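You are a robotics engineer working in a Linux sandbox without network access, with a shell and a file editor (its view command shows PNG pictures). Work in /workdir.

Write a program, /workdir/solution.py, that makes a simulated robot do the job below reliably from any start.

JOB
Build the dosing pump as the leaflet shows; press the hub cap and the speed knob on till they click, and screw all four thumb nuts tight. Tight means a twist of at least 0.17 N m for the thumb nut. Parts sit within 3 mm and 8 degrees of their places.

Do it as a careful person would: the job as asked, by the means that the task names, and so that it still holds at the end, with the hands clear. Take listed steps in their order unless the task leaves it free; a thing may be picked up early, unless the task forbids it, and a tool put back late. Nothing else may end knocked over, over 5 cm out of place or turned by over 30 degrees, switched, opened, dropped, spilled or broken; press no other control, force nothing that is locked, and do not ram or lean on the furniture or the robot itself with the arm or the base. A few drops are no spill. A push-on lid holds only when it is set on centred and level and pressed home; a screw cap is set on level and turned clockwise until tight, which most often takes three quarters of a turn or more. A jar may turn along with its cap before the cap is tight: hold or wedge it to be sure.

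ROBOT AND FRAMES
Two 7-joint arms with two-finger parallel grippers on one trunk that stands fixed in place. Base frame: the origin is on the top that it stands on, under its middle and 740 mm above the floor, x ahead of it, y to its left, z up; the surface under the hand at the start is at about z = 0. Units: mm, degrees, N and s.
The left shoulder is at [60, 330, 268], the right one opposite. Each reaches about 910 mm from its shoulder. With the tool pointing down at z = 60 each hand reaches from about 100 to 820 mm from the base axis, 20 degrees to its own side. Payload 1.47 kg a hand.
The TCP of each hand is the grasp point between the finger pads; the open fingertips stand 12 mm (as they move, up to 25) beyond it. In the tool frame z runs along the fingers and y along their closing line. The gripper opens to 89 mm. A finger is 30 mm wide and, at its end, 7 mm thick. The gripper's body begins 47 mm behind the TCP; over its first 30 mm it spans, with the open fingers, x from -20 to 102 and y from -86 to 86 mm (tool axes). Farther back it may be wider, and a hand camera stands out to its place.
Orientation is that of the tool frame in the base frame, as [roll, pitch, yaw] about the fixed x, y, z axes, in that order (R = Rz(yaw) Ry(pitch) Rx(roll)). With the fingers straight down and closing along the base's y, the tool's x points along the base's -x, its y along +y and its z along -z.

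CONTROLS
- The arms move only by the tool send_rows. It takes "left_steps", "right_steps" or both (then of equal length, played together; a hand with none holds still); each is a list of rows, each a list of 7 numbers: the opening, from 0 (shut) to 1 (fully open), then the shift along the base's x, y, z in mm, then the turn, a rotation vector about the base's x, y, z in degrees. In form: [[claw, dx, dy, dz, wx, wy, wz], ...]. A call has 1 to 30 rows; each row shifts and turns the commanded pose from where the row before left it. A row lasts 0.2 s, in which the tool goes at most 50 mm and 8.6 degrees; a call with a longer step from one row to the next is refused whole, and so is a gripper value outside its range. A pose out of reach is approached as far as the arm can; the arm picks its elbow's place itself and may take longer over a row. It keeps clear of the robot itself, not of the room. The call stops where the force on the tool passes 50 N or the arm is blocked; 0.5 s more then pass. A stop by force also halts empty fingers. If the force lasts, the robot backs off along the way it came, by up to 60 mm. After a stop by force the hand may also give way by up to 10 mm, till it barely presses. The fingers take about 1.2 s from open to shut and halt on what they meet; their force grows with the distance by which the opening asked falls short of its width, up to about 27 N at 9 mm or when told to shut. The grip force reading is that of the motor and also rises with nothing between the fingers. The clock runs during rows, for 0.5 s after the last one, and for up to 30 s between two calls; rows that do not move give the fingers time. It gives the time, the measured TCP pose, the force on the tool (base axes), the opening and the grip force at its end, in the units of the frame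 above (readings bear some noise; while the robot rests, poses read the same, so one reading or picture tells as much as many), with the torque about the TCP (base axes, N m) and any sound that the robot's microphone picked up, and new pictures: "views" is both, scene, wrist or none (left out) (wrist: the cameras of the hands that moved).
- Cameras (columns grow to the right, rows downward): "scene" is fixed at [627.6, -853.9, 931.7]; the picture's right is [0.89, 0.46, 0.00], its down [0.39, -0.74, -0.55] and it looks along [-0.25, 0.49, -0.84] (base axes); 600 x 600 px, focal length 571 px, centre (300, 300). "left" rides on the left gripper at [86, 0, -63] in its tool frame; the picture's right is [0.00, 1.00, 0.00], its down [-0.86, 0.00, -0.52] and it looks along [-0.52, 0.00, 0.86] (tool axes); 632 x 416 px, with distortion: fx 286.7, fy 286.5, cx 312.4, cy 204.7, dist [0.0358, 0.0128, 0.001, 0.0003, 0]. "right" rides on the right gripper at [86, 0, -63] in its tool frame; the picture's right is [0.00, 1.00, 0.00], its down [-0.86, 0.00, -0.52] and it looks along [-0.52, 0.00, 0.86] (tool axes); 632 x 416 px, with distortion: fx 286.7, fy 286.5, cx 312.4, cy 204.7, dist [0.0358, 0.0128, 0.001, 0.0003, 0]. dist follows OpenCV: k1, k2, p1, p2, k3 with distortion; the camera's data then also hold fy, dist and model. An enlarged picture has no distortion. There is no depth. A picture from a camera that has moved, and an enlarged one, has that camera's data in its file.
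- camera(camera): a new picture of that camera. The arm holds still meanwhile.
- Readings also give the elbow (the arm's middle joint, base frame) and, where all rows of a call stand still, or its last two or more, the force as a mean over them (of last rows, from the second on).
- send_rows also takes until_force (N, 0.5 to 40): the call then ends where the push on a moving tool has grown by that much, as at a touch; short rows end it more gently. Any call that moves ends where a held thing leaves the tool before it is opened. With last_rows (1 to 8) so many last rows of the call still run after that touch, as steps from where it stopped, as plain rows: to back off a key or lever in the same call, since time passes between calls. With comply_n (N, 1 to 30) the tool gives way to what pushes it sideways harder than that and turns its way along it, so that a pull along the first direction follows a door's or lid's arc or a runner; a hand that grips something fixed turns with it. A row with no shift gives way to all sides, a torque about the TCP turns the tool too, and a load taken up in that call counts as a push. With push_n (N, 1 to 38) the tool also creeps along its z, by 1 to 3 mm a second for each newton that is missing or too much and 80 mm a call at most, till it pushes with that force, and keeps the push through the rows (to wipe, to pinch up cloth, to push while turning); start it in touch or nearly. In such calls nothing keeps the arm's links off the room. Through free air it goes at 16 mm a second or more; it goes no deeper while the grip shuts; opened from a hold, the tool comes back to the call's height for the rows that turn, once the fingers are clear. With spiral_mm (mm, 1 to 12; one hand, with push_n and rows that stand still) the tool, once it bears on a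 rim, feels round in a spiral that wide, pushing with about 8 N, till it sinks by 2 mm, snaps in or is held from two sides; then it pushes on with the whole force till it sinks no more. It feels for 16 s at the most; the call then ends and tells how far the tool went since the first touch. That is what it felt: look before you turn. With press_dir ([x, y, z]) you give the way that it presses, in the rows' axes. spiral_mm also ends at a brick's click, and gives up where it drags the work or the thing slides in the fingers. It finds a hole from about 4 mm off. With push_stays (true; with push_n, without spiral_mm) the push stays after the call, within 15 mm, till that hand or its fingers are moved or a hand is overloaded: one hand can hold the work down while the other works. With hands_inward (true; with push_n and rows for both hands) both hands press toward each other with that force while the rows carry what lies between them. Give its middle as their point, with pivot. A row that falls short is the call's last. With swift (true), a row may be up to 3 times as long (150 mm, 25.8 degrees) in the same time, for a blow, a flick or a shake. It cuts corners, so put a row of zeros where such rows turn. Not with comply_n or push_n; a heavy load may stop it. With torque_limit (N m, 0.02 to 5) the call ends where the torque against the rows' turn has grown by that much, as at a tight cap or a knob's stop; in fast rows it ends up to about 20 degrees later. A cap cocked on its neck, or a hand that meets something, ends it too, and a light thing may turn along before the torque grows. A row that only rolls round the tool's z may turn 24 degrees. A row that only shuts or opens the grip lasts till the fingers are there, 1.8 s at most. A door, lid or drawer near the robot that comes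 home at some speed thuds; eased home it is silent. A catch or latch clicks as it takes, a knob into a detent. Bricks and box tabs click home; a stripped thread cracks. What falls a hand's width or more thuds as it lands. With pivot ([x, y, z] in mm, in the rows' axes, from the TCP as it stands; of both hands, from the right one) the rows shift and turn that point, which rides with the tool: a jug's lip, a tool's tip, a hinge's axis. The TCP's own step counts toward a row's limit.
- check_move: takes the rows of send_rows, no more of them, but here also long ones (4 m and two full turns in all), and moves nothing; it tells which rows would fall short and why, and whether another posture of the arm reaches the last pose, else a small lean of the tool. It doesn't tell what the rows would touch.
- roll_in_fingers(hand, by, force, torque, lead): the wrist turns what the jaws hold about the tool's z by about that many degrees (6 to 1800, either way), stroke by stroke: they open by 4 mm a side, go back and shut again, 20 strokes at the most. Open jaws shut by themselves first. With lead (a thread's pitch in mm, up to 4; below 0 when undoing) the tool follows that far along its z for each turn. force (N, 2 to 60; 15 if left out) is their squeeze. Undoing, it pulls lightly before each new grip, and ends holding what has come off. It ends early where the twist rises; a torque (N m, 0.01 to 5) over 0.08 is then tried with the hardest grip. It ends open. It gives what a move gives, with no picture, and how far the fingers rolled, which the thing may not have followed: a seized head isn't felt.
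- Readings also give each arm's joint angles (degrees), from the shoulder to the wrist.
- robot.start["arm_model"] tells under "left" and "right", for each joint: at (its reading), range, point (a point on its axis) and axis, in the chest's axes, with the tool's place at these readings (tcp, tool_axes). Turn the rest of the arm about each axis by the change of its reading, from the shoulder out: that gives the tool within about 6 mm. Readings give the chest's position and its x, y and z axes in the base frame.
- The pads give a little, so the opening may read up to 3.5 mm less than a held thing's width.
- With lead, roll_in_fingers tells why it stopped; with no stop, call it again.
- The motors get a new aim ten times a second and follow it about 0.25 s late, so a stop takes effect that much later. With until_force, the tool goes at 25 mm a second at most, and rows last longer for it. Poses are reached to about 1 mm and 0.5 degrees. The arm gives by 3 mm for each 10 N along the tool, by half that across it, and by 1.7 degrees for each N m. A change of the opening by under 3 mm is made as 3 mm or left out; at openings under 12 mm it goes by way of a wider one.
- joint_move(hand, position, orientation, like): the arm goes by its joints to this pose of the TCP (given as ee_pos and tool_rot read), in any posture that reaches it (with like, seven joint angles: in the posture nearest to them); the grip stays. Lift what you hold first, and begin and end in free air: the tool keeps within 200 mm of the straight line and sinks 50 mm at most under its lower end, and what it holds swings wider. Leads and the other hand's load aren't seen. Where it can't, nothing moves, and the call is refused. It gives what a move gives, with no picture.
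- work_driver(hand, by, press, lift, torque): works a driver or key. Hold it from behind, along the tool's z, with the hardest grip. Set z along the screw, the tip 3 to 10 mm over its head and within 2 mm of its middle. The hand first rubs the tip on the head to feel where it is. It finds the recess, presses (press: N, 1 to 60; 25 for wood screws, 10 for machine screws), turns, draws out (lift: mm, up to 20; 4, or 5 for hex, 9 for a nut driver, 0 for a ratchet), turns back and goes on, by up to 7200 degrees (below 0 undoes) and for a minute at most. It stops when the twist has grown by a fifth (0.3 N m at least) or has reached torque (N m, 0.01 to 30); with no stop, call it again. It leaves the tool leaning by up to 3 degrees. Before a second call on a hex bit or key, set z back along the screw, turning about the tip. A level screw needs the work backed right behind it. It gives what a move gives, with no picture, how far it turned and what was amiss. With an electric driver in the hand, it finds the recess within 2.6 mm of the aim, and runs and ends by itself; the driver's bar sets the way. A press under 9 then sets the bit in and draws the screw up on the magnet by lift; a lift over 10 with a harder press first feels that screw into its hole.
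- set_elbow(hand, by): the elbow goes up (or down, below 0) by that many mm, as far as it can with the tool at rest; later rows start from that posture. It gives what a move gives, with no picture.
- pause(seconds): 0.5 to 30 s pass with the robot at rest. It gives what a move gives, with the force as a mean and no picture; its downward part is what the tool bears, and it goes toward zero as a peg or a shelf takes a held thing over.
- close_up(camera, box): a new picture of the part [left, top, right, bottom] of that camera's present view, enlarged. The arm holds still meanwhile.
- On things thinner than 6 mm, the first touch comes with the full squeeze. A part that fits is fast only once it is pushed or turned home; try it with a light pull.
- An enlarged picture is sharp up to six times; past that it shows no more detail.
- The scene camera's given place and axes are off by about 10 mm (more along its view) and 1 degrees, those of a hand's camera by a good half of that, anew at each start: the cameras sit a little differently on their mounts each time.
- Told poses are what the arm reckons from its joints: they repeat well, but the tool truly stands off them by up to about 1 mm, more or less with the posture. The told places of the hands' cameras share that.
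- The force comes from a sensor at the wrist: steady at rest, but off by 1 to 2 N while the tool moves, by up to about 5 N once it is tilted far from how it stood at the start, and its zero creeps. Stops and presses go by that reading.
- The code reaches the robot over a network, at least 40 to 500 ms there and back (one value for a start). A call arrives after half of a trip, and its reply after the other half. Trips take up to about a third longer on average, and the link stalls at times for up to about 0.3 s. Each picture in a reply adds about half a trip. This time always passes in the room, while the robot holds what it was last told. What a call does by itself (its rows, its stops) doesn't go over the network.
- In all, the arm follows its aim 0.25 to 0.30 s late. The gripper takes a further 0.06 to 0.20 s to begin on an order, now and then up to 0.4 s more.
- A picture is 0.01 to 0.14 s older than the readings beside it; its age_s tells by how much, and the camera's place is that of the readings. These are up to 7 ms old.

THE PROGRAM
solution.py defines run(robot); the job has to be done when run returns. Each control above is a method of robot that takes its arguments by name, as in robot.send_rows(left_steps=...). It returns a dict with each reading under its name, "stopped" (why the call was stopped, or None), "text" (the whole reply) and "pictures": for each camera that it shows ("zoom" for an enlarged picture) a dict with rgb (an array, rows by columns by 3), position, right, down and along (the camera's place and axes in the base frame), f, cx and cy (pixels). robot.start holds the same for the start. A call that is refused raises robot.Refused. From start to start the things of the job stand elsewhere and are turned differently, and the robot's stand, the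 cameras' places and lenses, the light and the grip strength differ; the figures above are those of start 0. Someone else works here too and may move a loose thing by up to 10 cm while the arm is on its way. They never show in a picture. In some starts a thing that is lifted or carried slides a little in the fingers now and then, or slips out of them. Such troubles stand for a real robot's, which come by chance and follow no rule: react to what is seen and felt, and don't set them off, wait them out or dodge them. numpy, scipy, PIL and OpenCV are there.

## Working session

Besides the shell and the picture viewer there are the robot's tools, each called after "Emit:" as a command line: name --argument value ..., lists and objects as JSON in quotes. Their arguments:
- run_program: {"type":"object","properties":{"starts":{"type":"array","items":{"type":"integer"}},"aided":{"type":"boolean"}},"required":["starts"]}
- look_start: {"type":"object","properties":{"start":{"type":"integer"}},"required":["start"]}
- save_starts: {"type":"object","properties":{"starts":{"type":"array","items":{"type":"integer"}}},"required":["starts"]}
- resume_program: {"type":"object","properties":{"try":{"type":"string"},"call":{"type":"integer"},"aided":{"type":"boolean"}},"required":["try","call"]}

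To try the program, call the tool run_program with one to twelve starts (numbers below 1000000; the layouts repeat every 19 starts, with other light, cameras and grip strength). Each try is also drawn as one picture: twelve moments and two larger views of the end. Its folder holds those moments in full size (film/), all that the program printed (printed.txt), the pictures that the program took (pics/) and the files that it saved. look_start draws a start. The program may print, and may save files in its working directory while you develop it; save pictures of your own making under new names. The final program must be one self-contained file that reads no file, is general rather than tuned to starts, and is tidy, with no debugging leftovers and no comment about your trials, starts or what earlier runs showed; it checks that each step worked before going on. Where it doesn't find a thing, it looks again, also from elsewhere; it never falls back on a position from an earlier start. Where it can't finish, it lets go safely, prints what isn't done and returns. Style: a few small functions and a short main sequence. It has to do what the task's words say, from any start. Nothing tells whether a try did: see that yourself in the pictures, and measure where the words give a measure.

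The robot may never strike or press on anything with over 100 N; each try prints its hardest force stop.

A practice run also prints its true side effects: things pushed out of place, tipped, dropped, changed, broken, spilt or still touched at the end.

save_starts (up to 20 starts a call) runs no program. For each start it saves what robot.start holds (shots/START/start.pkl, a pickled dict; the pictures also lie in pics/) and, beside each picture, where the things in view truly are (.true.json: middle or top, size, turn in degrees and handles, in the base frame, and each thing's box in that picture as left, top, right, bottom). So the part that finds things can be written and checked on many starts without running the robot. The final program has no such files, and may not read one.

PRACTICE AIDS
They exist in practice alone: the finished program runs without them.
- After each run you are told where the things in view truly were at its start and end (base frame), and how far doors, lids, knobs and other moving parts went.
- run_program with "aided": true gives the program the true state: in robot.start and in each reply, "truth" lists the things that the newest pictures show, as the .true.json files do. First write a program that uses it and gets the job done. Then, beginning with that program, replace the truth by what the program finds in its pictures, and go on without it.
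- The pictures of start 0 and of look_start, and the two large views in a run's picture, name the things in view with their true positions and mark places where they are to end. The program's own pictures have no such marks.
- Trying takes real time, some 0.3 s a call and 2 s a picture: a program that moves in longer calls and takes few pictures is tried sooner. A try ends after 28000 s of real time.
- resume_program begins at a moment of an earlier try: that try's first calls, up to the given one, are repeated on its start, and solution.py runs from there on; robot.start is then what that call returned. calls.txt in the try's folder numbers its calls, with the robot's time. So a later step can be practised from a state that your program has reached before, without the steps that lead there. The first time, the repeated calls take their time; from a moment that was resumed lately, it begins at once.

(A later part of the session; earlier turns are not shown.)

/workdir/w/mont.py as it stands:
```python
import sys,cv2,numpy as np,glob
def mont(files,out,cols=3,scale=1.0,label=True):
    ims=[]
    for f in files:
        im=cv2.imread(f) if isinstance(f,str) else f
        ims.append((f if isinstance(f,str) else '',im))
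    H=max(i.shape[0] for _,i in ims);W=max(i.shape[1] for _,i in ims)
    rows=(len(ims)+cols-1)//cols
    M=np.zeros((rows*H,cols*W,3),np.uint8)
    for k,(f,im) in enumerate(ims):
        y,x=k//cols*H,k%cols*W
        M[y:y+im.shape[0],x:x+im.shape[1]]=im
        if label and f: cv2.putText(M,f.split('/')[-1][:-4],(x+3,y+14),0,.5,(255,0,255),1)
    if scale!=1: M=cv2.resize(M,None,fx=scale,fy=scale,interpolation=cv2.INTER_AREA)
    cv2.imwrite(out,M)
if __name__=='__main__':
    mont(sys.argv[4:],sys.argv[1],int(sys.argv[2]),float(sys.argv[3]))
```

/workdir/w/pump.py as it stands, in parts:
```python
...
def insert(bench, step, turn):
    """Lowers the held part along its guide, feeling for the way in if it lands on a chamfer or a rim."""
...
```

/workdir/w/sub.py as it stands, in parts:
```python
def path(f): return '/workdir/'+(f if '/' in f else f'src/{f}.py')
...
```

Emit:
run_program --starts '[234,229,232,231,219,220,221,224,227,211,216,225]'

```text
start 234: the program ran to its end; ended at 1111 s after 722 calls; force stops 0; side effects: none; picture: runs/054_start234/film.png
truly, at the start (base frame, mm): pump motor middle [332.0, -304.0, 69.0], turned -45.0 degrees; thrust washer middle [295.0, -90.0, 22.0], turned -41.0 degrees; drive disc middle [185.0, 4.0, 25.0], turned -41.0 degrees; roller pin middle [140.0, -49.0, 22.0], turned -41.0 degrees; roller middle [114.0, -228.0, 10.0], turned 132.0 degrees; roller middle [213.0, -306.0, 10.0], turned 35.0 degrees; keeper disc middle [242.0, -45.0, 24.0], turned -41.0 degrees; track housing middle [453.0, -454.0, 28.0], turned 142.0 degrees; inlet fitting middle [799.0, -522.0, 15.0], turned 156.0 degrees; outlet fitting middle [547.0, -319.0, 15.0], turned 77.0 degrees; pump cover middle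 [616.0, -493.0, 30.0], turned -47.0 degrees; hub cap middle [425.0, -219.0, 7.0], turned 32.0 degrees; speed knob middle [247.0, 37.0, 9.0], turned -29.0 degrees; thumb nut middle [559.0, -661.0, 20.0], turned -57.0 degrees; thumb nut middle [444.0, -281.0, 8.0], turned -18.0 degrees; thumb nut middle [733.0, -605.0, 8.0], turned 164.0 degrees
truly, at the end (base frame, mm): pump motor middle [332.0, -304.0, 69.0], turned -45.0 degrees; thrust washer middle [312.0, -283.0, 64.0], turned -55.0 degrees; keeper disc middle [312.0, -283.0, 98.0], turned -45.0 degrees; track housing middle [312.0, -283.0, 90.0], turned -45.0 degrees; inlet fitting middle [257.0, -312.0, 102.0], turned -45.0 degrees; outlet fitting middle [283.0, -338.0, 102.0], turned -45.0 degrees; pump cover middle [312.0, -282.0, 128.0], turned -45.0 degrees; hub cap middle [311.0, -283.0, 110.0], turned 27.0 degrees; speed knob middle [378.0, -349.0, 72.0], turned -105.0 degrees; thumb nut middle [368.0, -283.0, 137.0], turned -7.0 degrees; thumb nut middle [255.0, -283.0, 137.0], turned -34.0 degrees; thumb nut middle [311.0, -340.0, 137.0], turned -157.0 degrees; thumb nut middle [311.0, -226.0, 137.0], turned -53.0 degrees; dosing pump leaflet middle [595.0, -128.0, 133.0], turned -49.0 degrees; cover parts board middle [592.0, -549.0, 10.0], turned -47.0 degrees
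Trying again, since the roller was not gripped.
The pump is built.

start 229: the program ran to its end; ended at 1145 s after 764 calls; force stops 0; side effects: none; picture: runs/054_start229/film.png
truly, at the start (base frame, mm): pump motor middle [333.0, -313.0, 69.0], turned 81.0 degrees; thrust washer middle [297.0, -108.0, 22.0], turned -48.0 degrees; drive disc middle [200.0, 0.0, 25.0], turned -48.0 degrees; roller pin middle [148.0, -47.0, 22.0], turned -48.0 degrees; roller middle [367.0, -73.0, 9.0], turned 132.0 degrees; roller pin middle [181.0, -85.0, 22.0], turned -48.0 degrees; roller middle [91.0, 16.0, 10.0], turned -9.0 degrees; roller pin middle [215.0, -122.0, 22.0], turned -48.0 degrees; roller middle [444.0, -175.0, 10.0], turned 81.0 degrees; keeper disc middle [250.0, -56.0, 24.0], turned -48.0 degrees; track housing middle [454.0, -440.0, 28.0], turned 133.0 degrees; inlet fitting middle [596.0, -342.0, 15.0], turned 126.0 degrees; outlet fitting middle [633.0, -583.0, 27.0], turned 164.0 degrees; pump cover middle [635.0, -458.0, 30.0], turned -45.0 degrees; hub cap middle [79.0, -163.0, 7.0], turned 176.0 degrees; speed knob middle [103.0, -209.0, 9.0], turned -165.0 degrees
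truly, at the end (base frame, mm): pump motor middle [332.0, -313.0, 69.0], turned 81.0 degrees; thrust washer middle [328.0, -343.0, 64.0], turned -103.0 degrees; roller middle [342.0, -327.0, 85.0], turned -133.0 degrees; roller middle [308.0, -338.0, 85.0], turned 102.0 degrees; keeper disc middle [328.0, -342.0, 98.0], turned -159.0 degrees; track housing middle [327.0, -343.0, 90.0], turned 81.0 degrees; inlet fitting middle [382.0, -371.0, 102.0], turned 81.0 degrees; outlet fitting middle [388.0, -335.0, 102.0], turned 81.0 degrees; pump cover middle [328.0, -343.0, 128.0], turned -9.0 degrees; hub cap middle [328.0, -343.0, 110.0], turned -108.0 degrees; speed knob middle [343.0, -250.0, 72.0], turned -127.0 degrees; thumb nut middle [295.0, -297.0, 137.0], turned -82.0 degrees; thumb nut middle [282.0, -376.0, 137.0], turned -108.0 degrees; thumb nut middle [374.0, -310.0, 137.0], turned -7.0 degrees; thumb nut middle [361.0, -389.0, 137.0], turned 41.0 degrees; dosing pump leaflet middle [542.0, -46.0, 133.0], turned -46.0 degrees
The pump is built.

start 232: the program ran to its end; ended at 1001 s after 685 calls; force stops 0; side effects: none; picture: runs/054_start232/film.png
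truly, at the start (base frame, mm): pump motor middle [261.0, -340.0, 69.0], turned 35.0 degrees; thrust washer middle [255.0, -122.0, 22.0], turned -46.0 degrees; drive disc middle [155.0, -17.0, 25.0], turned -46.0 degrees; roller middle [302.0, -15.0, 10.0], turned 16.0 degrees; roller pin middle [139.0, -101.0, 22.0], turned -46.0 degrees; roller middle [284.0, 26.0, 10.0], turned 76.0 degrees; roller pin middle [174.0, -138.0, 22.0], turned -46.0 degrees; roller middle [75.0, -216.0, 10.0], turned 63.0 degrees; keeper disc middle [207.0, -71.0, 24.0], turned -46.0 degrees; track housing middle [446.0, -232.0, 28.0], turned -38.0 degrees; inlet fitting middle [603.0, -547.0, 27.0], turned -134.0 degrees; outlet fitting middle [735.0, -585.0, 15.0], turned -135.0 degrees; pump cover middle [653.0, -438.0, 30.0], turned -46.0 degrees; hub cap middle [398.0, -140.0, 7.0], turned 66.0 degrees; speed knob middle [138.0, -254.0, 9.0], turned 48.0 degrees; thumb nut middle [694.0, -602.0, 8.0], turned 128.0 degrees
truly, at the end (base frame, mm): pump motor middle [261.0, -340.0, 69.0], turned 35.0 degrees; roller middle [228.0, -377.0, 85.0], turned 23.0 degrees; roller middle [224.0, -341.0, 85.0], turned -83.0 degrees; track housing middle [237.0, -357.0, 90.0], turned 35.0 degrees; inlet fitting middle [257.0, -416.0, 102.0], turned 35.0 degrees; outlet fitting middle [287.0, -396.0, 102.0], turned 35.0 degrees; pump cover middle [237.0, -357.0, 128.0], turned -55.0 degrees; hub cap middle [236.0, -357.0, 110.0], turned 87.0 degrees; speed knob middle [313.0, -303.0, 72.0], turned 42.0 degrees; thumb nut middle [292.0, -367.0, 137.0], turned 161.0 degrees; thumb nut middle [227.0, -413.0, 137.0], turned -153.0 degrees; thumb nut middle [246.0, -301.0, 137.0], turned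 162.0 degrees; dosing pump leaflet middle [566.0, -56.0, 133.0], turned -53.0 degrees; cover parts board middle [631.0, -494.0, 10.0], turned -46.0 degrees
Trying again, since the thumb nut is not where it was.
The pump is built.

start 231: the program ran to its end; ended at 1402 s after 1045 calls; force stops 0; side effects: none; picture: runs/054_start231/film.png
truly, at the start (base frame, mm): pump motor middle [337.0, -318.0, 69.0], turned -123.0 degrees; thrust washer middle [285.0, -71.0, 22.0], turned -48.0 degrees; drive disc middle [187.0, 37.0, 25.0], turned -48.0 degrees; roller pin middle [135.0, -11.0, 22.0], turned -48.0 degrees; roller middle [175.0, -236.0, 10.0], turned -180.0 degrees; roller pin middle [169.0, -48.0, 22.0], turned -48.0 degrees; roller middle [272.0, 91.0, 10.0], turned 24.0 degrees; roller pin middle [203.0, -85.0, 22.0], turned -48.0 degrees; roller middle [303.0, -186.0, 10.0], turned 158.0 degrees; keeper disc middle [238.0, -19.0, 24.0], turned -48.0 degrees; track housing middle [483.0, -405.0, 28.0], turned -45.0 degrees; inlet fitting middle [689.0, -484.0, 27.0], turned 125.0 degrees; outlet fitting middle [694.0, -545.0, 27.0], turned 69.0 degrees; pump cover middle [723.0, -388.0, 30.0], turned -50.0 degrees; hub cap middle [323.0, 56.0, 7.0], turned 63.0 degrees; speed knob middle [388.0, -54.0, 9.0], turned 77.0 degrees
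truly, at the end (base frame, mm): pump motor middle [337.0, -318.0, 69.0], turned -123.0 degrees; thrust washer middle [353.0, -293.0, 64.0], turned -34.0 degrees; drive disc middle [353.0, -293.0, 70.0], turned -120.0 degrees; roller pin middle [354.0, -272.0, 87.0], turned 178.0 degrees; roller middle [372.0, -304.0, 85.0], turned -69.0 degrees; roller pin middle [336.0, -303.0, 87.0], turned -94.0 degrees; roller middle [354.0, -271.0, 85.0], turned 125.0 degrees; keeper disc middle [354.0, -293.0, 98.0], turned -123.0 degrees; track housing middle [354.0, -293.0, 90.0], turned -123.0 degrees; inlet fitting middle [314.0, -246.0, 102.0], turned -123.0 degrees; outlet fitting middle [295.0, -276.0, 102.0], turned -123.0 degrees; pump cover middle [354.0, -293.0, 128.0], turned -32.0 degrees; hub cap middle [353.0, -293.0, 110.0], turned -45.0 degrees; speed knob middle [302.0, -372.0, 72.0], turned -30.0 degrees; thumb nut middle [298.0, -305.0, 137.0], turned -11.0 degrees; thumb nut middle [341.0, -238.0, 137.0], turned 8.0 degrees
Trying again, since the pump is not where it was.
Trying again, since the pump is not where it was.
Trying again, since the pump is not where it was.
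Trying again, since the pump is not where it was.
The pump is built.

start 219: the program ran to its end; ended at 1143 s after 958 calls; force stops 0; side effects: none; picture: runs/054_start219/film.png
truly, at the start (base frame, mm): pump motor middle [332.0, -304.0, 69.0], turned -45.0 degrees; thrust washer middle [276.0, -120.0, 22.0], turned -45.0 degrees; drive disc middle [173.0, -18.0, 25.0], turned -45.0 degrees; roller pin middle [124.0, -67.0, 22.0], turned -45.0 degrees; roller middle [187.0, 73.0, 10.0], turned -53.0 degrees; roller pin middle [159.0, -103.0, 22.0], turned -45.0 degrees; roller middle [147.0, -258.0, 9.0], turned -53.0 degrees; roller pin middle [194.0, -138.0, 22.0], turned -45.0 degrees; roller middle [124.0, -225.0, 10.0], turned 179.0 degrees; keeper disc middle [226.0, -71.0, 24.0], turned -45.0 degrees; track housing middle [452.0, -419.0, 28.0], turned -41.0 degrees; inlet fitting middle [735.0, -423.0, 15.0], turned -152.0 degrees; outlet fitting middle [363.0, -514.0, 15.0], turned 99.0 degrees; pump cover middle [654.0, -449.0, 30.0], turned -47.0 degrees; hub cap middle [196.0, -388.0, 7.0], turned 175.0 degrees; speed knob middle [395.0, -179.0, 9.0], turned 33.0 degrees
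truly, at the end (base frame, mm): pump motor middle [332.0, -304.0, 69.0], turned -45.0 degrees; thrust washer middle [311.0, -283.0, 64.0], turned -132.0 degrees; keeper disc middle [312.0, -283.0, 98.0], turned -45.0 degrees; track housing middle [311.0, -283.0, 90.0], turned -45.0 degrees; inlet fitting middle [256.0, -312.0, 102.0], turned -46.0 degrees; pump cover middle [311.0, -282.0, 128.0], turned -45.0 degrees; hub cap middle [311.0, -283.0, 110.0], turned -151.0 degrees; speed knob middle [378.0, -349.0, 72.0], turned -56.0 degrees; thumb nut middle [311.0, -339.0, 137.0], turned -32.0 degrees; thumb nut middle [368.0, -283.0, 137.0], turned 10.0 degrees; thumb nut middle [311.0, -226.0, 137.0], turned -7.0 degrees; thumb nut middle [254.0, -283.0, 137.0], turned 80.0 degrees; cover parts board middle [631.0, -505.0, 10.0], turned -47.0 degrees; dosing pump leaflet middle [507.0, -39.0, 133.0], turned -45.0 degrees
Trying again, since the thrust washer has shifted in the fingers.
Trying again, since the thrust washer was not gripped.
The pump is built.

start 220: the program ran to its end; ended at 1606 s after 784 calls; force stops 0; side effects: none; picture: runs/054_start220/film.png
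truly, at the start (base frame, mm): pump motor middle [332.0, -304.0, 69.0], turned -45.0 degrees; thrust washer middle [269.0, -105.0, 22.0], turned -44.0 degrees; drive disc middle [164.0, -6.0, 25.0], turned -44.0 degrees; roller pin middle [116.0, -56.0, 22.0], turned -44.0 degrees; roller middle [103.0, -209.0, 10.0], turned -121.0 degrees; roller pin middle [152.0, -91.0, 22.0], turned -44.0 degrees; roller middle [114.0, 43.0, 10.0], turned 38.0 degrees; roller pin middle [188.0, -125.0, 22.0], turned -44.0 degrees; keeper disc middle [219.0, -57.0, 24.0], turned -44.0 degrees; track housing middle [505.0, -407.0, 28.0], turned -32.0 degrees; inlet fitting middle [420.0, -535.0, 15.0], turned -149.0 degrees; outlet fitting middle [563.0, -669.0, 11.0], turned -116.0 degrees; pump cover middle [651.0, -491.0, 30.0], turned -41.0 degrees; hub cap middle [425.0, -253.0, 7.0], turned 74.0 degrees; speed knob middle [273.0, -380.0, 9.0], turned 74.0 degrees; thumb nut middle [686.0, -353.0, 8.0], turned -112.0 degrees
truly, at the end (base frame, mm): pump motor middle [332.0, -304.0, 69.0], turned -45.0 degrees; keeper disc middle [311.0, -283.0, 98.0], turned -45.0 degrees; track housing middle [312.0, -283.0, 90.0], turned -45.0 degrees; inlet fitting middle [257.0, -313.0, 102.0], turned -45.0 degrees; outlet fitting middle [282.0, -338.0, 102.0], turned -45.0 degrees; pump cover middle [311.0, -284.0, 128.0], turned -45.0 degrees; hub cap middle [311.0, -283.0, 110.0], turned 44.0 degrees; speed knob middle [378.0, -349.0, 72.0], turned 127.0 degrees; thumb nut middle [254.0, -283.0, 137.0], turned -98.0 degrees; thumb nut middle [368.0, -283.0, 137.0], turned 53.0 degrees; thumb nut middle [311.0, -226.0, 137.0], turned -73.0 degrees; thumb nut middle [311.0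, -340.0, 137.0], turned -22.0 degrees; dosing pump leaflet middle [548.0, -73.0, 133.0], turned -29.0 degrees; cover parts board middle [633.0, -548.0, 10.0], turned -41.0 degrees
The pump is built.

start 221: the program ran to its end; ended at 1736 s after 934 calls; force stops 0; side effects: none; picture: runs/054_start221/film.png
truly, at the start (base frame, mm): pump motor middle [280.0, -359.0, 69.0], turned 128.0 degrees; thrust washer middle [270.0, -124.0, 22.0], turned -46.0 degrees; drive disc middle [170.0, -19.0, 25.0], turned -46.0 degrees; roller middle [110.0, 48.0, 10.0], turned 27.0 degrees; roller middle [79.0, -9.0, 9.0], turned 45.0 degrees; roller pin middle [188.0, -140.0, 22.0], turned -46.0 degrees; roller middle [49.0, -206.0, 10.0], turned -110.0 degrees; keeper disc middle [221.0, -73.0, 24.0], turned -46.0 degrees; track housing middle [447.0, -441.0, 28.0], turned -46.0 degrees; inlet fitting middle [771.0, -519.0, 9.0], turned -130.0 degrees; outlet fitting middle [511.0, -634.0, 15.0], turned 105.0 degrees; pump cover middle [668.0, -413.0, 30.0], turned -42.0 degrees; hub cap middle [533.0, -404.0, 7.0], turned 174.0 degrees; speed knob middle [418.0, -159.0, 9.0], turned 172.0 degrees; thumb nut middle [620.0, -490.0, 20.0], turned -46.0 degrees; thumb nut middle [424.0, -566.0, 8.0], turned -24.0 degrees
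truly, at the end (base frame, mm): pump motor middle [280.0, -359.0, 69.0], turned 128.0 degrees; roller pin middle [296.0, -362.0, 87.0], turned 175.0 degrees; keeper disc middle [299.0, -383.0, 98.0], turned -112.0 degrees; track housing middle [299.0, -383.0, 90.0], turned 128.0 degrees; inlet fitting middle [357.0, -360.0, 102.0], turned 128.0 degrees; outlet fitting middle [335.0, -331.0, 102.0], turned 128.0 degrees; pump cover middle [298.0, -382.0, 128.0], turned -52.0 degrees; hub cap middle [299.0, -383.0, 110.0], turned 137.0 degrees; speed knob middle [418.0, -159.0, 9.0], turned 172.0 degrees; thumb nut middle [242.0, -376.0, 137.0], turned -29.0 degrees; thumb nut middle [292.0, -439.0, 137.0], turned -30.0 degrees; thumb nut middle [355.0, -389.0, 137.0], turned -11.0 degrees; thumb nut middle [415.0, -398.0, 8.0], turned -4.0 degrees; cover parts board middle [649.0, -470.0, 10.0], turned -42.0 degrees
Trying again, since the part has slipped out of the fingers.
Trying again, since the roller was not gripped.
Trying again, since the part has slipped out of the fingers.
Trying again, since the part has slipped out of the fingers.
Trying again, since something is in the way of the thumb nut.
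Trying again, since something is in the way of the thumb nut.
Trying again, since something is in the way of the thumb nut.
Trying again, since something is in the way of the thumb nut.
Stopped, since something is in the way of the thumb nut. Not done: thumb nut, speed knob

start 224: the program ran to its end; ended at 1257 s after 742 calls; force stops 0; side effects: none; picture: runs/054_start224/film.png
truly, at the start (base frame, mm): pump motor middle [354.0, -285.0, 69.0], turned -70.0 degrees; thrust washer middle [276.0, -120.0, 22.0], turned -45.0 degrees; drive disc middle [173.0, -18.0, 25.0], turned -45.0 degrees; roller pin middle [124.0, -67.0, 22.0], turned -45.0 degrees; roller middle [318.0, -77.0, 10.0], turned 102.0 degrees; roller pin middle [159.0, -102.0, 22.0], turned -45.0 degrees; roller middle [288.0, -2.0, 10.0], turned -158.0 degrees; roller pin middle [194.0, -138.0, 22.0], turned -45.0 degrees; roller middle [57.0, -173.0, 10.0], turned 6.0 degrees; keeper disc middle [226.0, -71.0, 24.0], turned -45.0 degrees; track housing middle [436.0, -475.0, 28.0], turned -43.0 degrees; inlet fitting middle [764.0, -588.0, 9.0], turned -97.0 degrees; outlet fitting middle [566.0, -686.0, 27.0], turned -89.0 degrees; pump cover middle [627.0, -543.0, 30.0], turned -55.0 degrees; hub cap middle [406.0, -105.0, 7.0], turned -123.0 degrees; speed knob middle [241.0, 29.0, 9.0], turned 94.0 degrees
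truly, at the end (base frame, mm): pump motor middle [354.0, -285.0, 69.0], turned -71.0 degrees; thrust washer middle [345.0, -256.0, 64.0], turned -71.0 degrees; roller middle [365.0, -250.0, 85.0], turned 78.0 degrees; roller middle [329.0, -242.0, 85.0], turned 40.0 degrees; roller pin middle [341.0, -277.0, 87.0], turned -42.0 degrees; keeper disc middle [345.0, -256.0, 98.0], turned -71.0 degrees; track housing middle [344.0, -256.0, 90.0], turned -71.0 degrees; inlet fitting middle [282.0, -259.0, 102.0], turned -71.0 degrees; outlet fitting middle [294.0, -293.0, 102.0], turned -71.0 degrees; pump cover middle [344.0, -256.0, 128.0], turned -70.0 degrees; hub cap middle [344.0, -257.0, 110.0], turned -119.0 degrees; speed knob middle [375.0, -345.0, 72.0], turned -21.0 degrees; thumb nut middle [293.0, -232.0, 137.0], turned -34.0 degrees; thumb nut middle [320.0, -308.0, 137.0], turned -55.0 degrees; thumb nut middle [395.0, -281.0, 137.0], turned -142.0 degrees; thumb nut middle [369.0, -206.0, 137.0], turned -176.0 degrees
The pump is built.

start 227: the program ran to its end; ended at 1373 s after 795 calls; force stops 0; side effects: none; picture: runs/054_start227/film.png
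truly, at the start (base frame, mm): pump motor middle [337.0, -289.0, 69.0], turned 15.0 degrees; drive disc middle [122.0, -31.0, 25.0], turned -44.0 degrees; roller pin middle [73.0, -82.0, 22.0], turned -44.0 degrees; roller middle [358.0, -86.0, 10.0], turned 58.0 degrees; roller pin middle [109.0, -116.0, 22.0], turned -44.0 degrees; roller middle [217.0, -380.0, 10.0], turned -58.0 degrees; roller pin middle [145.0, -151.0, 22.0], turned -44.0 degrees; roller middle [290.0, -94.0, 9.0], turned 124.0 degrees; keeper disc middle [176.0, -83.0, 24.0], turned -44.0 degrees; track housing middle [413.0, -460.0, 28.0], turned -52.0 degrees; inlet fitting middle [678.0, -615.0, 15.0], turned 173.0 degrees; outlet fitting middle [514.0, -674.0, 15.0], turned -110.0 degrees; pump cover middle [628.0, -463.0, 30.0], turned -46.0 degrees; hub cap middle [34.0, -217.0, 7.0], turned -177.0 degrees; speed knob middle [291.0, 13.0, 9.0], turned -109.0 degrees; thumb nut middle [563.0, -536.0, 20.0], turned -155.0 degrees
truly, at the end (base frame, mm): pump motor middle [337.0, -289.0, 69.0], turned 15.0 degrees; roller middle [303.0, -276.0, 85.0], turned -4.0 degrees; keeper disc middle [308.0, -297.0, 98.0], turned -105.0 degrees; track housing middle [308.0, -296.0, 90.0], turned 15.0 degrees; inlet fitting middle [306.0, -358.0, 102.0], turned 15.0 degrees; outlet fitting middle [340.0, -349.0, 102.0], turned 15.0 degrees; pump cover middle [308.0, -296.0, 128.0], turned -75.0 degrees; speed knob middle [399.0, -273.0, 72.0], turned -154.0 degrees; thumb nut middle [357.0, -325.0, 137.0], turned -125.0 degrees; thumb nut middle [336.0, -248.0, 137.0], turned -79.0 degrees; thumb nut middle [279.0, -346.0, 137.0], turned -16.0 degrees; thumb nut middle [259.0, -269.0, 137.0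], turned 128.0 degrees; dosing pump leaflet middle [564.0, -88.0, 133.0], turned -50.0 degrees; cover parts board middle [606.0, -519.0, 10.0], turned -46.0 degrees
Trying again, since the roller was not gripped.
Trying again, since the part has slipped out of the fingers.
Trying again, since the part has slipped out of the fingers.
The pump is built.

start 211: the program ran to its end; ended at 2943 s after 1543 calls; force stops 0; side effects: none; picture: runs/054_start211/film.png
truly, at the start (base frame, mm): pump motor middle [280.0, -396.0, 69.0], turned -134.0 degrees; thrust washer middle [280.0, -187.0, 22.0], turned -50.0 degrees; drive disc middle [186.0, -77.0, 25.0], turned -50.0 degrees; roller pin middle [133.0, -122.0, 22.0], turned -50.0 degrees; roller middle [185.0, -294.0, 22.0], turned -101.0 degrees; roller pin middle [165.0, -160.0, 22.0], turned -50.0 degrees; roller middle [215.0, -262.0, 22.0], turned 162.0 degrees; roller pin middle [197.0, -198.0, 22.0], turned -50.0 degrees; roller middle [238.0, 29.0, 10.0], turned 17.0 degrees; keeper disc middle [234.0, -134.0, 24.0], turned -50.0 degrees; track housing middle [491.0, -372.0, 28.0], turned 43.0 degrees; inlet fitting middle [464.0, -615.0, 15.0], turned 76.0 degrees; outlet fitting middle [776.0, -582.0, 15.0], turned 40.0 degrees; pump cover middle [659.0, -483.0, 30.0], turned -46.0 degrees; hub cap middle [-12.0, -260.0, 7.0], turned 131.0 degrees; speed knob middle [139.0, 59.0, 9.0], turned 171.0 degrees
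truly, at the end (base frame, mm): pump motor middle [280.0, -396.0, 69.0], turned -134.0 degrees; thrust washer middle [301.0, -374.0, 64.0], turned -49.0 degrees; drive disc middle [302.0, -375.0, 70.0], turned 107.0 degrees; roller pin middle [317.0, -389.0, 87.0], turned -153.0 degrees; roller pin middle [307.0, -354.0, 87.0], turned -19.0 degrees; roller middle [306.0, -354.0, 85.0], turned -166.0 degrees; roller pin middle [282.0, -381.0, 87.0], turned 178.0 degrees; keeper disc middle [301.0, -374.0, 98.0], turned -134.0 degrees; track housing middle [302.0, -374.0, 90.0], turned -134.0 degrees; inlet fitting middle [272.0, -320.0, 102.0], turned -134.0 degrees; outlet fitting middle [247.0, -346.0, 102.0], turned -134.0 degrees; pump cover middle [302.0, -375.0, 128.0], turned -43.0 degrees; hub cap middle [301.0, -375.0, 110.0], turned -15.0 degrees; speed knob middle [139.0, 59.0, 9.0], turned 171.0 degrees; thumb nut middle [358.0, -373.0, 137.0], turned -37.0 degrees; thumb nut middle [300.0, -318.0, 137.0], turned 80.0 degrees
CRASH ^^^^^^^^^
  File "/workdir/w/pump.py", line 551, in painted
    hue, saturation, value = cv2.split(cv2.cvtColor(colours.astype(np.float32), cv2.COLOR_RGB2HSV))
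                                       ~~~~~~~~~~~~^^^^^^^^^^^^^^^^^^^^^^^^^^^^^^^^^^^^^^^^^^^^^^^
cv2.error: OpenCV(4.12.0) /io/opencv/modules/imgproc/src/color.cpp:199: error: (-215:Assertion failed) !_src.empty() in function 'cvtColor'


Trying again, since the part has slipped out of the fingers.
Trying again, since the thumb nut is not in its place.
Trying again, since the thumb nut is not in its place.
Trying again, since the thumb nut is not in its place.
Trying again, since the thumb nut is not in its place.
Trying again, since the thumb nut is not in its place.

start 216: the program ran to its end; ended at 1120 s after 864 calls; force stops 0; side effects: none; picture: runs/054_start216/film.png
truly, at the start (base frame, mm): pump motor middle [387.0, -298.0, 69.0], turned 139.0 degrees; thrust washer middle [276.0, -120.0, 22.0], turned -45.0 degrees; drive disc middle [173.0, -18.0, 25.0], turned -45.0 degrees; roller pin middle [124.0, -67.0, 22.0], turned -45.0 degrees; roller middle [261.0, -173.0, 22.0], turned 92.0 degrees; roller pin middle [159.0, -102.0, 22.0], turned -45.0 degrees; roller pin middle [194.0, -138.0, 22.0], turned -45.0 degrees; roller middle [322.0, -69.0, 10.0], turned 2.0 degrees; keeper disc middle [226.0, -71.0, 24.0], turned -45.0 degrees; track housing middle [219.0, -385.0, 28.0], turned -107.0 degrees; inlet fitting middle [558.0, -361.0, 15.0], turned -92.0 degrees; outlet fitting middle [720.0, -407.0, 15.0], turned -42.0 degrees; pump cover middle [631.0, -461.0, 30.0], turned -44.0 degrees; hub cap middle [252.0, -1.0, 7.0], turned 144.0 degrees; speed knob middle [127.0, -264.0, 9.0], turned 162.0 degrees; thumb nut middle [668.0, -317.0, 8.0], turned 116.0 degrees
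truly, at the end (base frame, mm): pump motor middle [387.0, -298.0, 69.0], turned 139.0 degrees; thrust washer middle [410.0, -318.0, 64.0], turned -131.0 degrees; roller middle [404.0, -297.0, 85.0], turned -53.0 degrees; roller pin middle [431.0, -322.0, 87.0], turned -177.0 degrees; roller pin middle [404.0, -297.0, 87.0], turned -177.0 degrees; roller middle [397.0, -333.0, 85.0], turned 66.0 degrees; keeper disc middle [410.0, -318.0, 98.0], turned -100.0 degrees; track housing middle [410.0, -318.0, 90.0], turned 139.0 degrees; inlet fitting middle [463.0, -285.0, 102.0], turned 139.0 degrees; outlet fitting middle [436.0, -261.0, 102.0], turned 139.0 degrees; pump cover middle [410.0, -317.0, 128.0], turned -40.0 degrees; hub cap middle [410.0, -318.0, 110.0], turned -46.0 degrees; speed knob middle [338.0, -257.0, 72.0], turned 92.0 degrees; thumb nut middle [353.0, -322.0, 137.0], turned 117.0 degrees; thumb nut middle [414.0, -374.0, 137.0], turned -153.0 degrees; thumb nut middle [405.0, -261.0, 137.0], turned 71.0 degrees
The pump is built.

start 225: the program ran to its end; ended at 1321 s after 793 calls; force stops 0; side effects: none; picture: runs/054_start225/film.png
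truly, at the start (base frame, mm): pump motor middle [308.0, -358.0, 69.0], turned 47.0 degrees; thrust washer middle [276.0, -120.0, 22.0], turned -45.0 degrees; drive disc middle [173.0, -18.0, 25.0], turned -45.0 degrees; roller middle [392.0, -198.0, 10.0], turned 126.0 degrees; roller middle [168.0, -289.0, 10.0], turned -130.0 degrees; roller pin middle [194.0, -138.0, 22.0], turned -45.0 degrees; roller middle [303.0, -226.0, 10.0], turned 59.0 degrees; keeper disc middle [226.0, -71.0, 24.0], turned -45.0 degrees; track housing middle [430.0, -473.0, 28.0], turned 44.0 degrees; inlet fitting middle [585.0, -334.0, 15.0], turned -93.0 degrees; outlet fitting middle [787.0, -570.0, 9.0], turned -125.0 degrees; pump cover middle [683.0, -468.0, 30.0], turned -50.0 degrees; hub cap middle [227.0, 71.0, 7.0], turned -164.0 degrees; speed knob middle [73.0, -217.0, 9.0], turned -98.0 degrees; thumb nut middle [487.0, -327.0, 8.0], turned -141.0 degrees; thumb nut middle [618.0, -623.0, 20.0], turned -67.0 degrees
truly, at the end (base frame, mm): pump motor middle [308.0, -358.0, 69.0], turned 47.0 degrees; thrust washer middle [288.0, -380.0, 64.0], turned -43.0 degrees; drive disc middle [288.0, -380.0, 70.0], turned 168.0 degrees; roller pin middle [273.0, -366.0, 87.0], turned -101.0 degrees; roller middle [273.0, -366.0, 85.0], turned 69.0 degrees; roller pin middle [308.0, -374.0, 87.0], turned -101.0 degrees; roller middle [284.0, -401.0, 85.0], turned 2.0 degrees; keeper disc middle [288.0, -381.0, 98.0], turned 167.0 degrees; track housing middle [288.0, -381.0, 90.0], turned 47.0 degrees; inlet fitting middle [320.0, -434.0, 102.0], turned 47.0 degrees; outlet fitting middle [344.0, -408.0, 102.0], turned 47.0 degrees; pump cover middle [287.0, -381.0, 128.0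], turned -43.0 degrees; hub cap middle [288.0, -380.0, 110.0], turned 123.0 degrees; speed knob middle [352.0, -311.0, 72.0], turned -131.0 degrees; thumb nut middle [231.0, -382.0, 137.0], turned -169.0 degrees; thumb nut middle [286.0, -324.0, 137.0], turned -33.0 degrees
Trying again, since the part has slipped out of the fingers.
Trying again, since the part has slipped out of the fingers.
Trying again, since the part has slipped out of the fingers.
The pump is built.
```

```bash
cd /workdir; cat w/lg.sh; grep -n "Trying\|STEP 1[4-9]" runs/054_start221/log.txt; awk '/STEP 17/{p=1} p' runs/054_start221/log.txt | cut -c1-230 | head -90
```

```text
#!/bin/bash
# usage: lg.sh run from-pattern to-pattern
awk "/$2/{f=1} f{print} f&&/$3/{if(n++>=${4:-0})exit}" runs/$1/log.txt | sed "s/np.float64//g; s/{'hand': 'right', 'position'.*}//; s/send_rows //; s/'until_force'/uf/; s/ T \[[^]]*\]//; s/no clear posture.*//; s/ \+[0-9]*r\]/]/" | cut -c1-${W:-190}
208:Trying again, since the part has slipped out of the fingers.
378:Trying again, since the roller was not gripped.
577:Trying again, since the part has slipped out of the fingers.
688:[ 719  1409s 2057r] === STEP 14 thumb nut
707:[ 741  1445s 2095r] === STEP 15 thumb nut
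726:[ 763  1477s 2135r] === STEP 16 thumb nut
745:[ 785  1509s 2172r] === STEP 17 thumb nut
753:Trying again, since the part has slipped out of the fingers.
778:Trying again, since something is in the way of the thumb nut.
793:Trying again, since something is in the way of the thumb nut.
820:Trying again, since something is in the way of the thumb nut.
835:Trying again, since something is in the way of the thumb nut.
[ 785  1509s 2172r] === STEP 17 thumb nut
[ 788  1511s 2175r] direct thumb nut (375.7,-511.0,0.5 y-0.3 l0.0) ('pick', '(375.7,-511.0,30.5 roll179 tilt-0.0 wr364)', 'turn', 60)
[ 791  1516s 2178r]   travel -> (375.7,-511.5,90.5 roll179 tilt-0.2 wr365) [-38.  -6.   8. 149.   2.  37.  -0.]
[ 792  1516s 2179r]   fit#243 NUT (375.8,-511.1,0.5 y149.6 l0.0) d=[ 0.07 -0.03  0.  ] t=[ 0.  0. -0.] share=0.76 spread=0.75 len=208
[ 794  1520s 2183r]   send_rows n=6 {'until_force': 6} [ 375.9 -511.2   30.3] w 30.7 F [-0.1  0.4  0. ] T [-0.03 -0.02  0.  ] 
[ 794  1520s 2183r]   feel left 0.3 off goal [ 0.15 -0.12 -0.19] [ 0.14  0.04 -0.35]
[ 796  1524s 2187r] taken w 24.4 hold [-0.05  0.   29.8 ] nominal [ 0.    0.   29.99]
[ 798  1527s 2190r]   send_rows n=16 {} [ 368.4 -449.5  198.9] w 0.0 F [-0.2  0.2 -0.2] T [ 0.   -0.02  0.01] heard: thud | stopped in row 8 (right hand): the held thing left the tool; the commanded pose is now the measured one
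Trying again, since the part has slipped out of the fingers.
[ 804  1537s 2198r]   joint_move n=0 {'hand': 'right', 'position': [488.5843940032075, -497.0790747427799, 340.0], 'orientation': [180.0, 1.2722218725854067e-14, -21.297795329123907], 'like': [-21.297795329123886, -4, 0, 103, 0, 8
[ 806  1540s 2202r]   travel -> (367.9,-449.2,122.6 roll150 tilt-0.2 wr331) [-33. -18.  12. 154.   6.  44.  26.]
[ 807  1540s 2204r]   fit#244 NUT (354.2,-445.7,0.5 y-0.0 l0.0) d=[-14.13   3.77   0.  ] t=[ 0.  0. -0.] share=0.11 spread=0.09 len=209
[ 807  1540s 2206r]   fit#245 NUT (343.2,-423.0,16.2 y28.6 l103.3) d=[-20.72  20.06   1.27] t=[  17.1    66.97 -162.49] share=0.18 spread=0.14 len=146
[ 807  1540s 2206r]   fit#246 ROLLER (355.9,-443.3,0.5 y0.0 l0.0) d=[-12.37   6.2    0.  ] t=[0. 0. 0.] share=0.12 spread=0.10 len=175
[ 807  1540s 2208r]   fit#247 ROLLER (340.2,-419.6,13.2 y18.3 l98.0) d=[-24.53  20.64  -0.25] t=[ -5.74 -12.91 -12.65] share=0.19 spread=0.16 len=104
[ 807  1540s 2208r]   fit#248 NUT (342.8,-422.9,16.8 y27.6 l106.1) d=[-0.46  0.2   0.18] t=[2.36 1.54 0.11] share=0.20 spread=0.13 len=144
[ 807  1540s 2208r]   fit#249 ROLLER (339.9,-419.7,13.0 y19.8 l97.2) d=[-0.07  0.02 -0.03] t=[-0.58 -0.63  1.18] share=0.19 spread=0.15 len=105
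[ 807  1540s 2208r] examine thumb nut [ 368.3  -449.5     0.46] -> None
[ 809  1549s 2213r]   travel -> (316.8,-385.9,225.6 roll122 tilt19.9 wr195) [-25. -62.  22. 165.   8.  60.  36.]
[ 812  1553s 2218r]   travel -> (287.0,-462.4,225.9 roll239 tilt20.2 wr193) [-18. -62. -21. 165.  -7.  59. -37.]
[ 815  1559s 2224r]   travel -> (416.4,-396.9,122.3 roll180 tilt-0.4 wr365) [-10. -11.  -1. 147.  -0.  44.   0.]
[ 816  1559s 2226r]   fit#250 NUT (415.1,-398.0,0.5 y0.1 l0.0) d=[-0.9  -1.03  0.  ] t=[0.   0.   0.13] share=0.73 spread=0.72 len=211
[ 816  1559s 2226r]   fit#251 ROLLER (411.5,-404.7,9.5 y159.7 l90.0) d=[-1.05  1.65 -1.  ] t=[ 20.82 116.22 116.22] share=0.31 spread=0.27 len=146
[ 816  1559s 2228r]   fit#252 ROLLER (412.1,-389.5,8.6 y17.9 l67.1) d=[-0.63 -1.08  0.17] t=[-45.63  -0.8   19.57] share=0.35 spread=0.33 len=159
[ 816  1559s 2228r]   fit#253 NUT (415.1,-398.0,0.5 y0.2 l0.0) d=[ 0. -0.  0.] t=[0.   0.   0.08] share=0.73 spread=0.72 len=211
[ 816  1559s 2228r]   fit#254 ROLLER (411.8,-389.6,7.6 y16.9 l63.5) d=[-0.46  0.07 -0.47] t=[-3.43 -1.25 -0.62] share=0.34 spread=0.31 len=160
[ 816  1559s 2228r] noted thumb nut (415.1,-398.0,0.5 y0.2 l0.0)
[ 816  1559s 2228r] examine thumb nut [ 416.   -397.      0.46] -> ('thumb nut', array([ 415.1 , -398.03,    8.5 ]), '(415.1,-398.0,0.5 y0.2 l0.0)')
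[ 819  1564s 2232r] direct thumb nut (415.1,-398.0,0.5 y0.2 l0.0) ('pick', '(415.1,-398.0,30.5 roll176 tilt-0.0 wr362)', 'turn', 60)
[ 822  1568s 2234r]   travel -> (415.1,-398.2,90.6 roll176 tilt-0.1 wr362) [-10.  -7.  -1. 150.  -0.  37.   4.]
[ 823  1568s 2234r]   fit#255 NUT (415.0,-398.1,0.5 y165.2 l0.0) d=[-0.14 -0.12  0.  ] t=[ 0.  0. -0.] share=0.71 spread=0.69 len=208
[ 826  1573s 2242r]   send_rows n=7 {'until_force': 6} [ 415.7 -398.5   63. ] w 30.7 F [1.  0.1 1.5] T [0.01 0.16 0.01] stopped in row 2 TOUCH
[ 826  1573s 2242r]   feel left 32.5 off goal [ 0.74 -0.35 32.51] [ 0.13  0.48 -0.11]
Trying again, since something is in the way of the thumb nut.
[ 831  1582s 2252r]   joint_move n=0 {'hand': 'right', 'position': [511.72931234909896, -416.83679153797755, 340.0], 'orientation': [180.0, 2.5444437451708134e-14, -10.881340209525176], 'like': [-10.881340209525177, -4, 0, 103, 0,
[ 833  1586s 2255r]   travel -> (414.7,-397.7,122.3 roll180 tilt-0.5 wr364) [ -9. -11.  -2. 148.  -1.  44.   1.]
[ 834  1586s 2256r]   fit#256 NUT (415.2,-398.2,0.5 y-0.0 l0.0) d=[ 0.12 -0.17  0.  ] t=[ 0.    0.   -0.04] share=0.73 spread=0.72 len=211
[ 834  1586s 2256r]   fit#257 ROLLER (411.6,-405.7,9.5 y161.5 l90.0) d=[-0.35  1.82 -1.  ] t=[ 19.14 117.25 117.25] share=0.33 spread=0.29 len=146
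[ 834  1586s 2258r]   fit#258 ROLLER (413.8,-389.7,7.9 y9.6 l61.0) d=[ 0.42 -0.24  0.41] t=[-51.19  -1.43  10.27] share=0.36 spread=0.33 len=161
[ 834  1586s 2258r]   fit#259 NUT (415.2,-398.2,0.5 y-0.1 l0.0) d=[ 0. -0.  0.] t=[ 0.    0.   -0.01] share=0.73 spread=0.71 len=211
[ 834  1586s 2258r]   fit#260 ROLLER (414.0,-389.7,7.8 y8.3 l60.5) d=[-0.04 -0.01 -0.04] t=[-0.41 -0.3  -1.22] share=0.35 spread=0.33 len=161
[ 834  1586s 2258r] noted thumb nut (415.2,-398.2,0.5 y-0.1 l0.0)
[ 834  1586s 2258r] examine thumb nut [ 415.1  -398.03    0.46] -> ('thumb nut', array([ 415.22, -398.2 ,    8.5 ]), '(415.2,-398.2,0.5 y-0.1 l0.0)')
[ 837  1590s 2261r] direct thumb nut (415.2,-398.2,0.5 y-0.1 l0.0) ('pick', '(420.0,-396.9,30.5 roll205 tilt-0.0 wr366)', 'turn', 60)
[ 840  1595s 2263r]   travel -> (420.4,-396.9,91.3 roll205 tilt-0.4 wr368) [ -6.  -6.  -4. 148.  -1.  38. -25.]
[ 841  1595s 2264r]   fit#261 NUT (415.1,-398.1,0.5 y-165.0 l0.0) d=[-0.08  0.08  0.  ] t=[0.  0.  0.1] share=0.80 spread=0.79 len=207
[ 844  1600s 2270r]   send_rows n=7 {'until_force': 6} [ 420.7 -396.9   62.9] w 30.7 F [0.4 0.5 0.6] T [-0.03  0.05 -0.01] stopped in row 2 TOUCH
[ 844  1600s 2270r]   feel left 32.4 off goal [ 0.73 -0.08 32.41] [-0.06  0.61 -0.05]
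Trying again, since something is in the way of the thumb nut.
[ 849  1609s 2278r]   joint_move n=0 {'hand': 'right', 'position': [512.4283328265783, -413.1180104174952, 340.0], 'orientation': [180.0, 1.2722218725854067e-14, -10.410030227664924], 'like': [-10.410030227664919, -4, 0, 103, 0, 8
[ 851  1612s 2280r]   travel -> (605.1,-550.5,286.3 roll180 tilt25.0 wr461) [-14.   4.  -8. 112.   1.  39.  -0.]
[ 854  1615s 2282r]   travel -> (646.0,-381.0,286.3 roll180 tilt25.1 wr461) [ -5.   4.  -0. 112.  -0.  39.   0.]
[ 857  1619s 2284r]   travel -> (415.6,-458.7,336.5 roll180 tilt25.4 wr249) [-16. -40.  -4. 143.  -4.  52.   3.]
[ 860  1622s 2286r]   travel -> (394.9,-270.4,341.3 roll180 tilt20.2 wr237) [  3. -44.   5. 142.   5.  62.  -5.]
[ 863  1626s 2288r]   travel -> (286.3,-102.7,311.4 roll179 tilt20.0 wr218) [ 24. -51.  15. 148.  16.  62. -14.]
[ 866  1629s 2290r]   travel -> (176.3,-9.3,290.4 roll180 tilt19.9 wr239) [ 39. -48.  24. 149.  25.  59. -21.]
[ 869  1632s 2295r]   travel -> (71.4,-151.3,303.1 roll151 tilt9.9 wr132) [ 48. -79.  18. 152.  20.  95.  -8.]
[ 873  1642s 2303r]   travel -> (415.2,-396.7,122.7 roll180 tilt-0.3 wr363) [ -6. -11.  -5. 148.  -2.  44.   1.]
[ 874  1642s 2304r]   fit#262 NUT (415.3,-398.2,0.5 y0.0 l0.0) d=[-0.75 -1.21  0.  ] t=[0.   0.   0.05] share=0.72 spread=0.71 len=211
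[ 874  1642s 2304r]   fit#263 ROLLER (418.8,-389.7,9.5 y1.4 l90.0) d=[ 3.   -2.74 -1.  ] t=[90.   1.1  1.1] share=0.30 spread=0.26 len=146
[ 874  1642s 2306r]   fit#264 ROLLER (412.4,-389.7,9.1 y18.9 l67.3) d=[-0.18 -1.3   0.57] t=[-45.58  -0.68  20.71] share=0.34 spread=0.32 len=159
[ 874  1642s 2306r]   fit#265 NUT (415.3,-398.2,0.5 y0.1 l0.0) d=[0. 0. 0.] t=[0.   0.   0.03] share=0.72 spread=0.71 len=211
[ 874  1642s 2306r]   fit#266 ROLLER (412.1,-389.9,8.0 y17.8 l63.7) d=[-0.44  0.08 -0.53] t=[-3.43 -1.1  -0.68] share=0.32 spread=0.30 len=160
[ 874  1642s 2306r] noted thumb nut (415.3,-398.2,0.5 y0.1 l0.0)
[ 874  1642s 2306r] examine thumb nut [ 416.   -397.      0.46] -> ('thumb nut', array([ 415.25, -398.21,    8.5 ]), '(415.3,-398.2,0.5 y0.1 l0.0)')
[ 876  1652s 2312r]   travel -> (417.8,-158.9,126.4 roll180 tilt0.2 wr396) [ 13.  -5.  13. 141.   2.  44.  -1.]
[ 877  1652s 2314r]   fit#267 KNOB (418.2,-159.0,0.5 y0.5 l0.0) d=[0.25 0.04 0.  ] t=[0.   0.   0.49] share=0.62 spread=0.61 len=210
[ 877  1652s 2314r]   fit#268 KNOB (418.2,-159.0,0.5 y0.7 l0.0) d=[-0. -0.  0.] t=[0.   0.   0.19] share=0.62 spread=0.61 len=210
[ 877  1652s 2314r] noted speed knob (418.2,-159.0,0.5 y0.7 l0.0)
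[ 877  1652s 2314r] examine speed knob [ 418.   -159.      0.46] -> ('speed knob', array([ 418.24, -158.96,    9.5 ]), '(418.2,-159.0,0.5 y0.7 l0.0)')
[ 880  1654s 2315r] direct thumb nut (415.3,-398.2,0.5 y0.1 l0.0) ('pick', '(415.3,-398.2,30.5 roll176 tilt-0.0 wr362)', 'turn', 60)
[ 883  1660s 2317r]   travel -> (416.0,-398.3,90.6 roll176 tilt0.1 wr362) [ -6.  -7.  -5. 150.  -1.  37.   4.]
[ 884  1660s 2318r]   fit#269 NUT (414.8,-398.3,0.5 y165.3 l0.0) d=[-0.42 -0.12  0.  ] t=[0.   0.   0.19] share=0.72 spread=0.71 len=208
[ 887  1665s 2323r]   send_rows n=7 {'until_force': 6} [ 414.7 -398.5   63.2] w 30.7 F [0.3 0.6 1.1] T [-0.04  0.08  0.  ] stopped in row 2 TOUCH
[ 887  1665s 2323r]   feel left 32.7 off goal [-0.13 -0.17 32.71] [-0.05  0.22  0.03]
Trying again, since something is in the way of the thumb nut.
[ 892  1674s 2332r]   joint_move n=0 {'hand': 'right', 'position': [511.7111595904873, -416.9311699071014, 340.0], 'orientation': [180.0, 2.5444437451708134e-14, -10.893311075069523], 'like': [-10.89331107506952, -4, 0, 103, 0, 81
[ 894  1678s 2334r]   travel -> (415.2,-398.9,123.9 roll180 tilt-0.1 wr362) [-10. -11.  -1. 148.  -0.  44.   0.]
[ 895  1678s 2335r]   fit#270 NUT (414.9,-398.1,0.5 y-0.1 l0.0) d=[-0.37  0.08  0.  ] t=[ 0.    0.   -0.06] share=0.73 spread=0.72 len=211
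[ 895  1678s 2336r]   fit#271 ROLLER (411.2,-405.6,9.5 y160.8 l90.0) d=[-0.74  2.02 -1.  ] t=[ 19.74 116.89 116.89] share=0.33 spread=0.28 len=146
[ 895  1678s 2337r]   fit#272 ROLLER (411.9,-389.6,8.1 y17.4 l66.8) d=[-0.13 -0.03 -0.27] t=[-46.21  -0.83   8.86] share=0.35 spread=0.33 len=159
[ 895  1678s 2338r]   fit#273 NUT (414.9,-398.1,0.5 y-0.1 l0.0) d=[-0.  0.  0.] t=[ 0.    0.   -0.01] share=0.73 spread=0.72 len=211
[ 895  1678s 2338r]   fit#274 ROLLER (411.8,-389.7,7.4 y16.5 l62.9) d=[-0.29  0.11 -0.09] t=[-3.59 -1.62 -0.46] share=0.32 spread=0.29 len=160
[ 895  1678s 2338r] noted thumb nut (414.9,-398.1,0.5 y-0.1 l0.0)
[ 895  1678s 2338r] examine thumb nut [ 415.25 -398.21    0.46] -> ('thumb nut', array([ 414.88, -398.12,    8.5 ]), '(414.9,-398.1,0.5 y-0.1 l0.0)')
[ 898  1682s 2340r] direct thumb nut (414.9,-398.1,0.5 y-0.1 l0.0) ('pick', '(419.7,-396.8,30.5 roll205 tilt-0.0 wr366)', 'turn', 60)
[ 901  1687s 2342r]   travel -> (419.4,-396.7,90.5 roll205 tilt-0.2 wr367) [ -7.  -6.  -3. 149.  -1.  37. -25.]
[ 902  1687s 2343r]   fit#275 NUT (414.9,-398.1,0.5 y-164.9 l0.0) d=[0.03 0.02 0.  ] t=[0.   0.   0.18] share=0.82 spread=0.81 len=207
[ 905  1692s 2349r]   send_rows n=7 {'until_force': 6} [ 420.3 -397.    62.8] w 30.7 F [0.1 0.  0.6] T [0.03 0.04 0.  ] stopped in row 2 TOUCH
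[ 905  1692s 2349r]   feel left 32.3 off goal [ 0.56 -0.2  32.31] [-0.03  0.51 -0.11]
```

```bash
cd /workdir && ls runs/043_start213/film runs/054_start221/film; python3 - <<'E'
import cv2,glob,sys
sys.path.insert(0,'w')
from mont import mont
fs=sorted(glob.glob('runs/043_start210/film/*'))
ims=[cv2.imread(f) for f in fs]; print([i.shape for i in ims])
crops=[]
for k,(x0,y0) in ((5,(150,100)),(6,(330,100)),(7,(110,70)),(9,(220,130))):
    crops.append(cv2.resize(ims[k][y0:y0+280,x0:x0+200],None,fx=2.4,fy=2.4,interpolation=cv2.INTER_CUBIC))
mont(crops,'w/m1.png',4,1)
E
```

```text
runs/043_start213/film:
00_0s.png
01_22s.png
02_72s.png
03_101s.png
04_156s.png
05_204s.png
06_292s.png
07_367s.png
08_510s.png
09_634s.png
10_830s.png
11_892s.png

runs/054_start221/film:
00_0s.png
01_43s.png
02_110s.png
03_165s.png
04_281s.png
05_395s.png
06_608s.png
07_849s.png
08_1051s.png
09_1235s.png
10_1522s.png
11_1736s.png
[(400, 640, 3), (400, 640, 3), (400, 640, 3), (400, 640, 3), (400, 640, 3), (400, 640, 3), (400, 640, 3), (400, 640, 3), (400, 640, 3), (400, 640, 3), (400, 640, 3), (400, 640, 3)]
```

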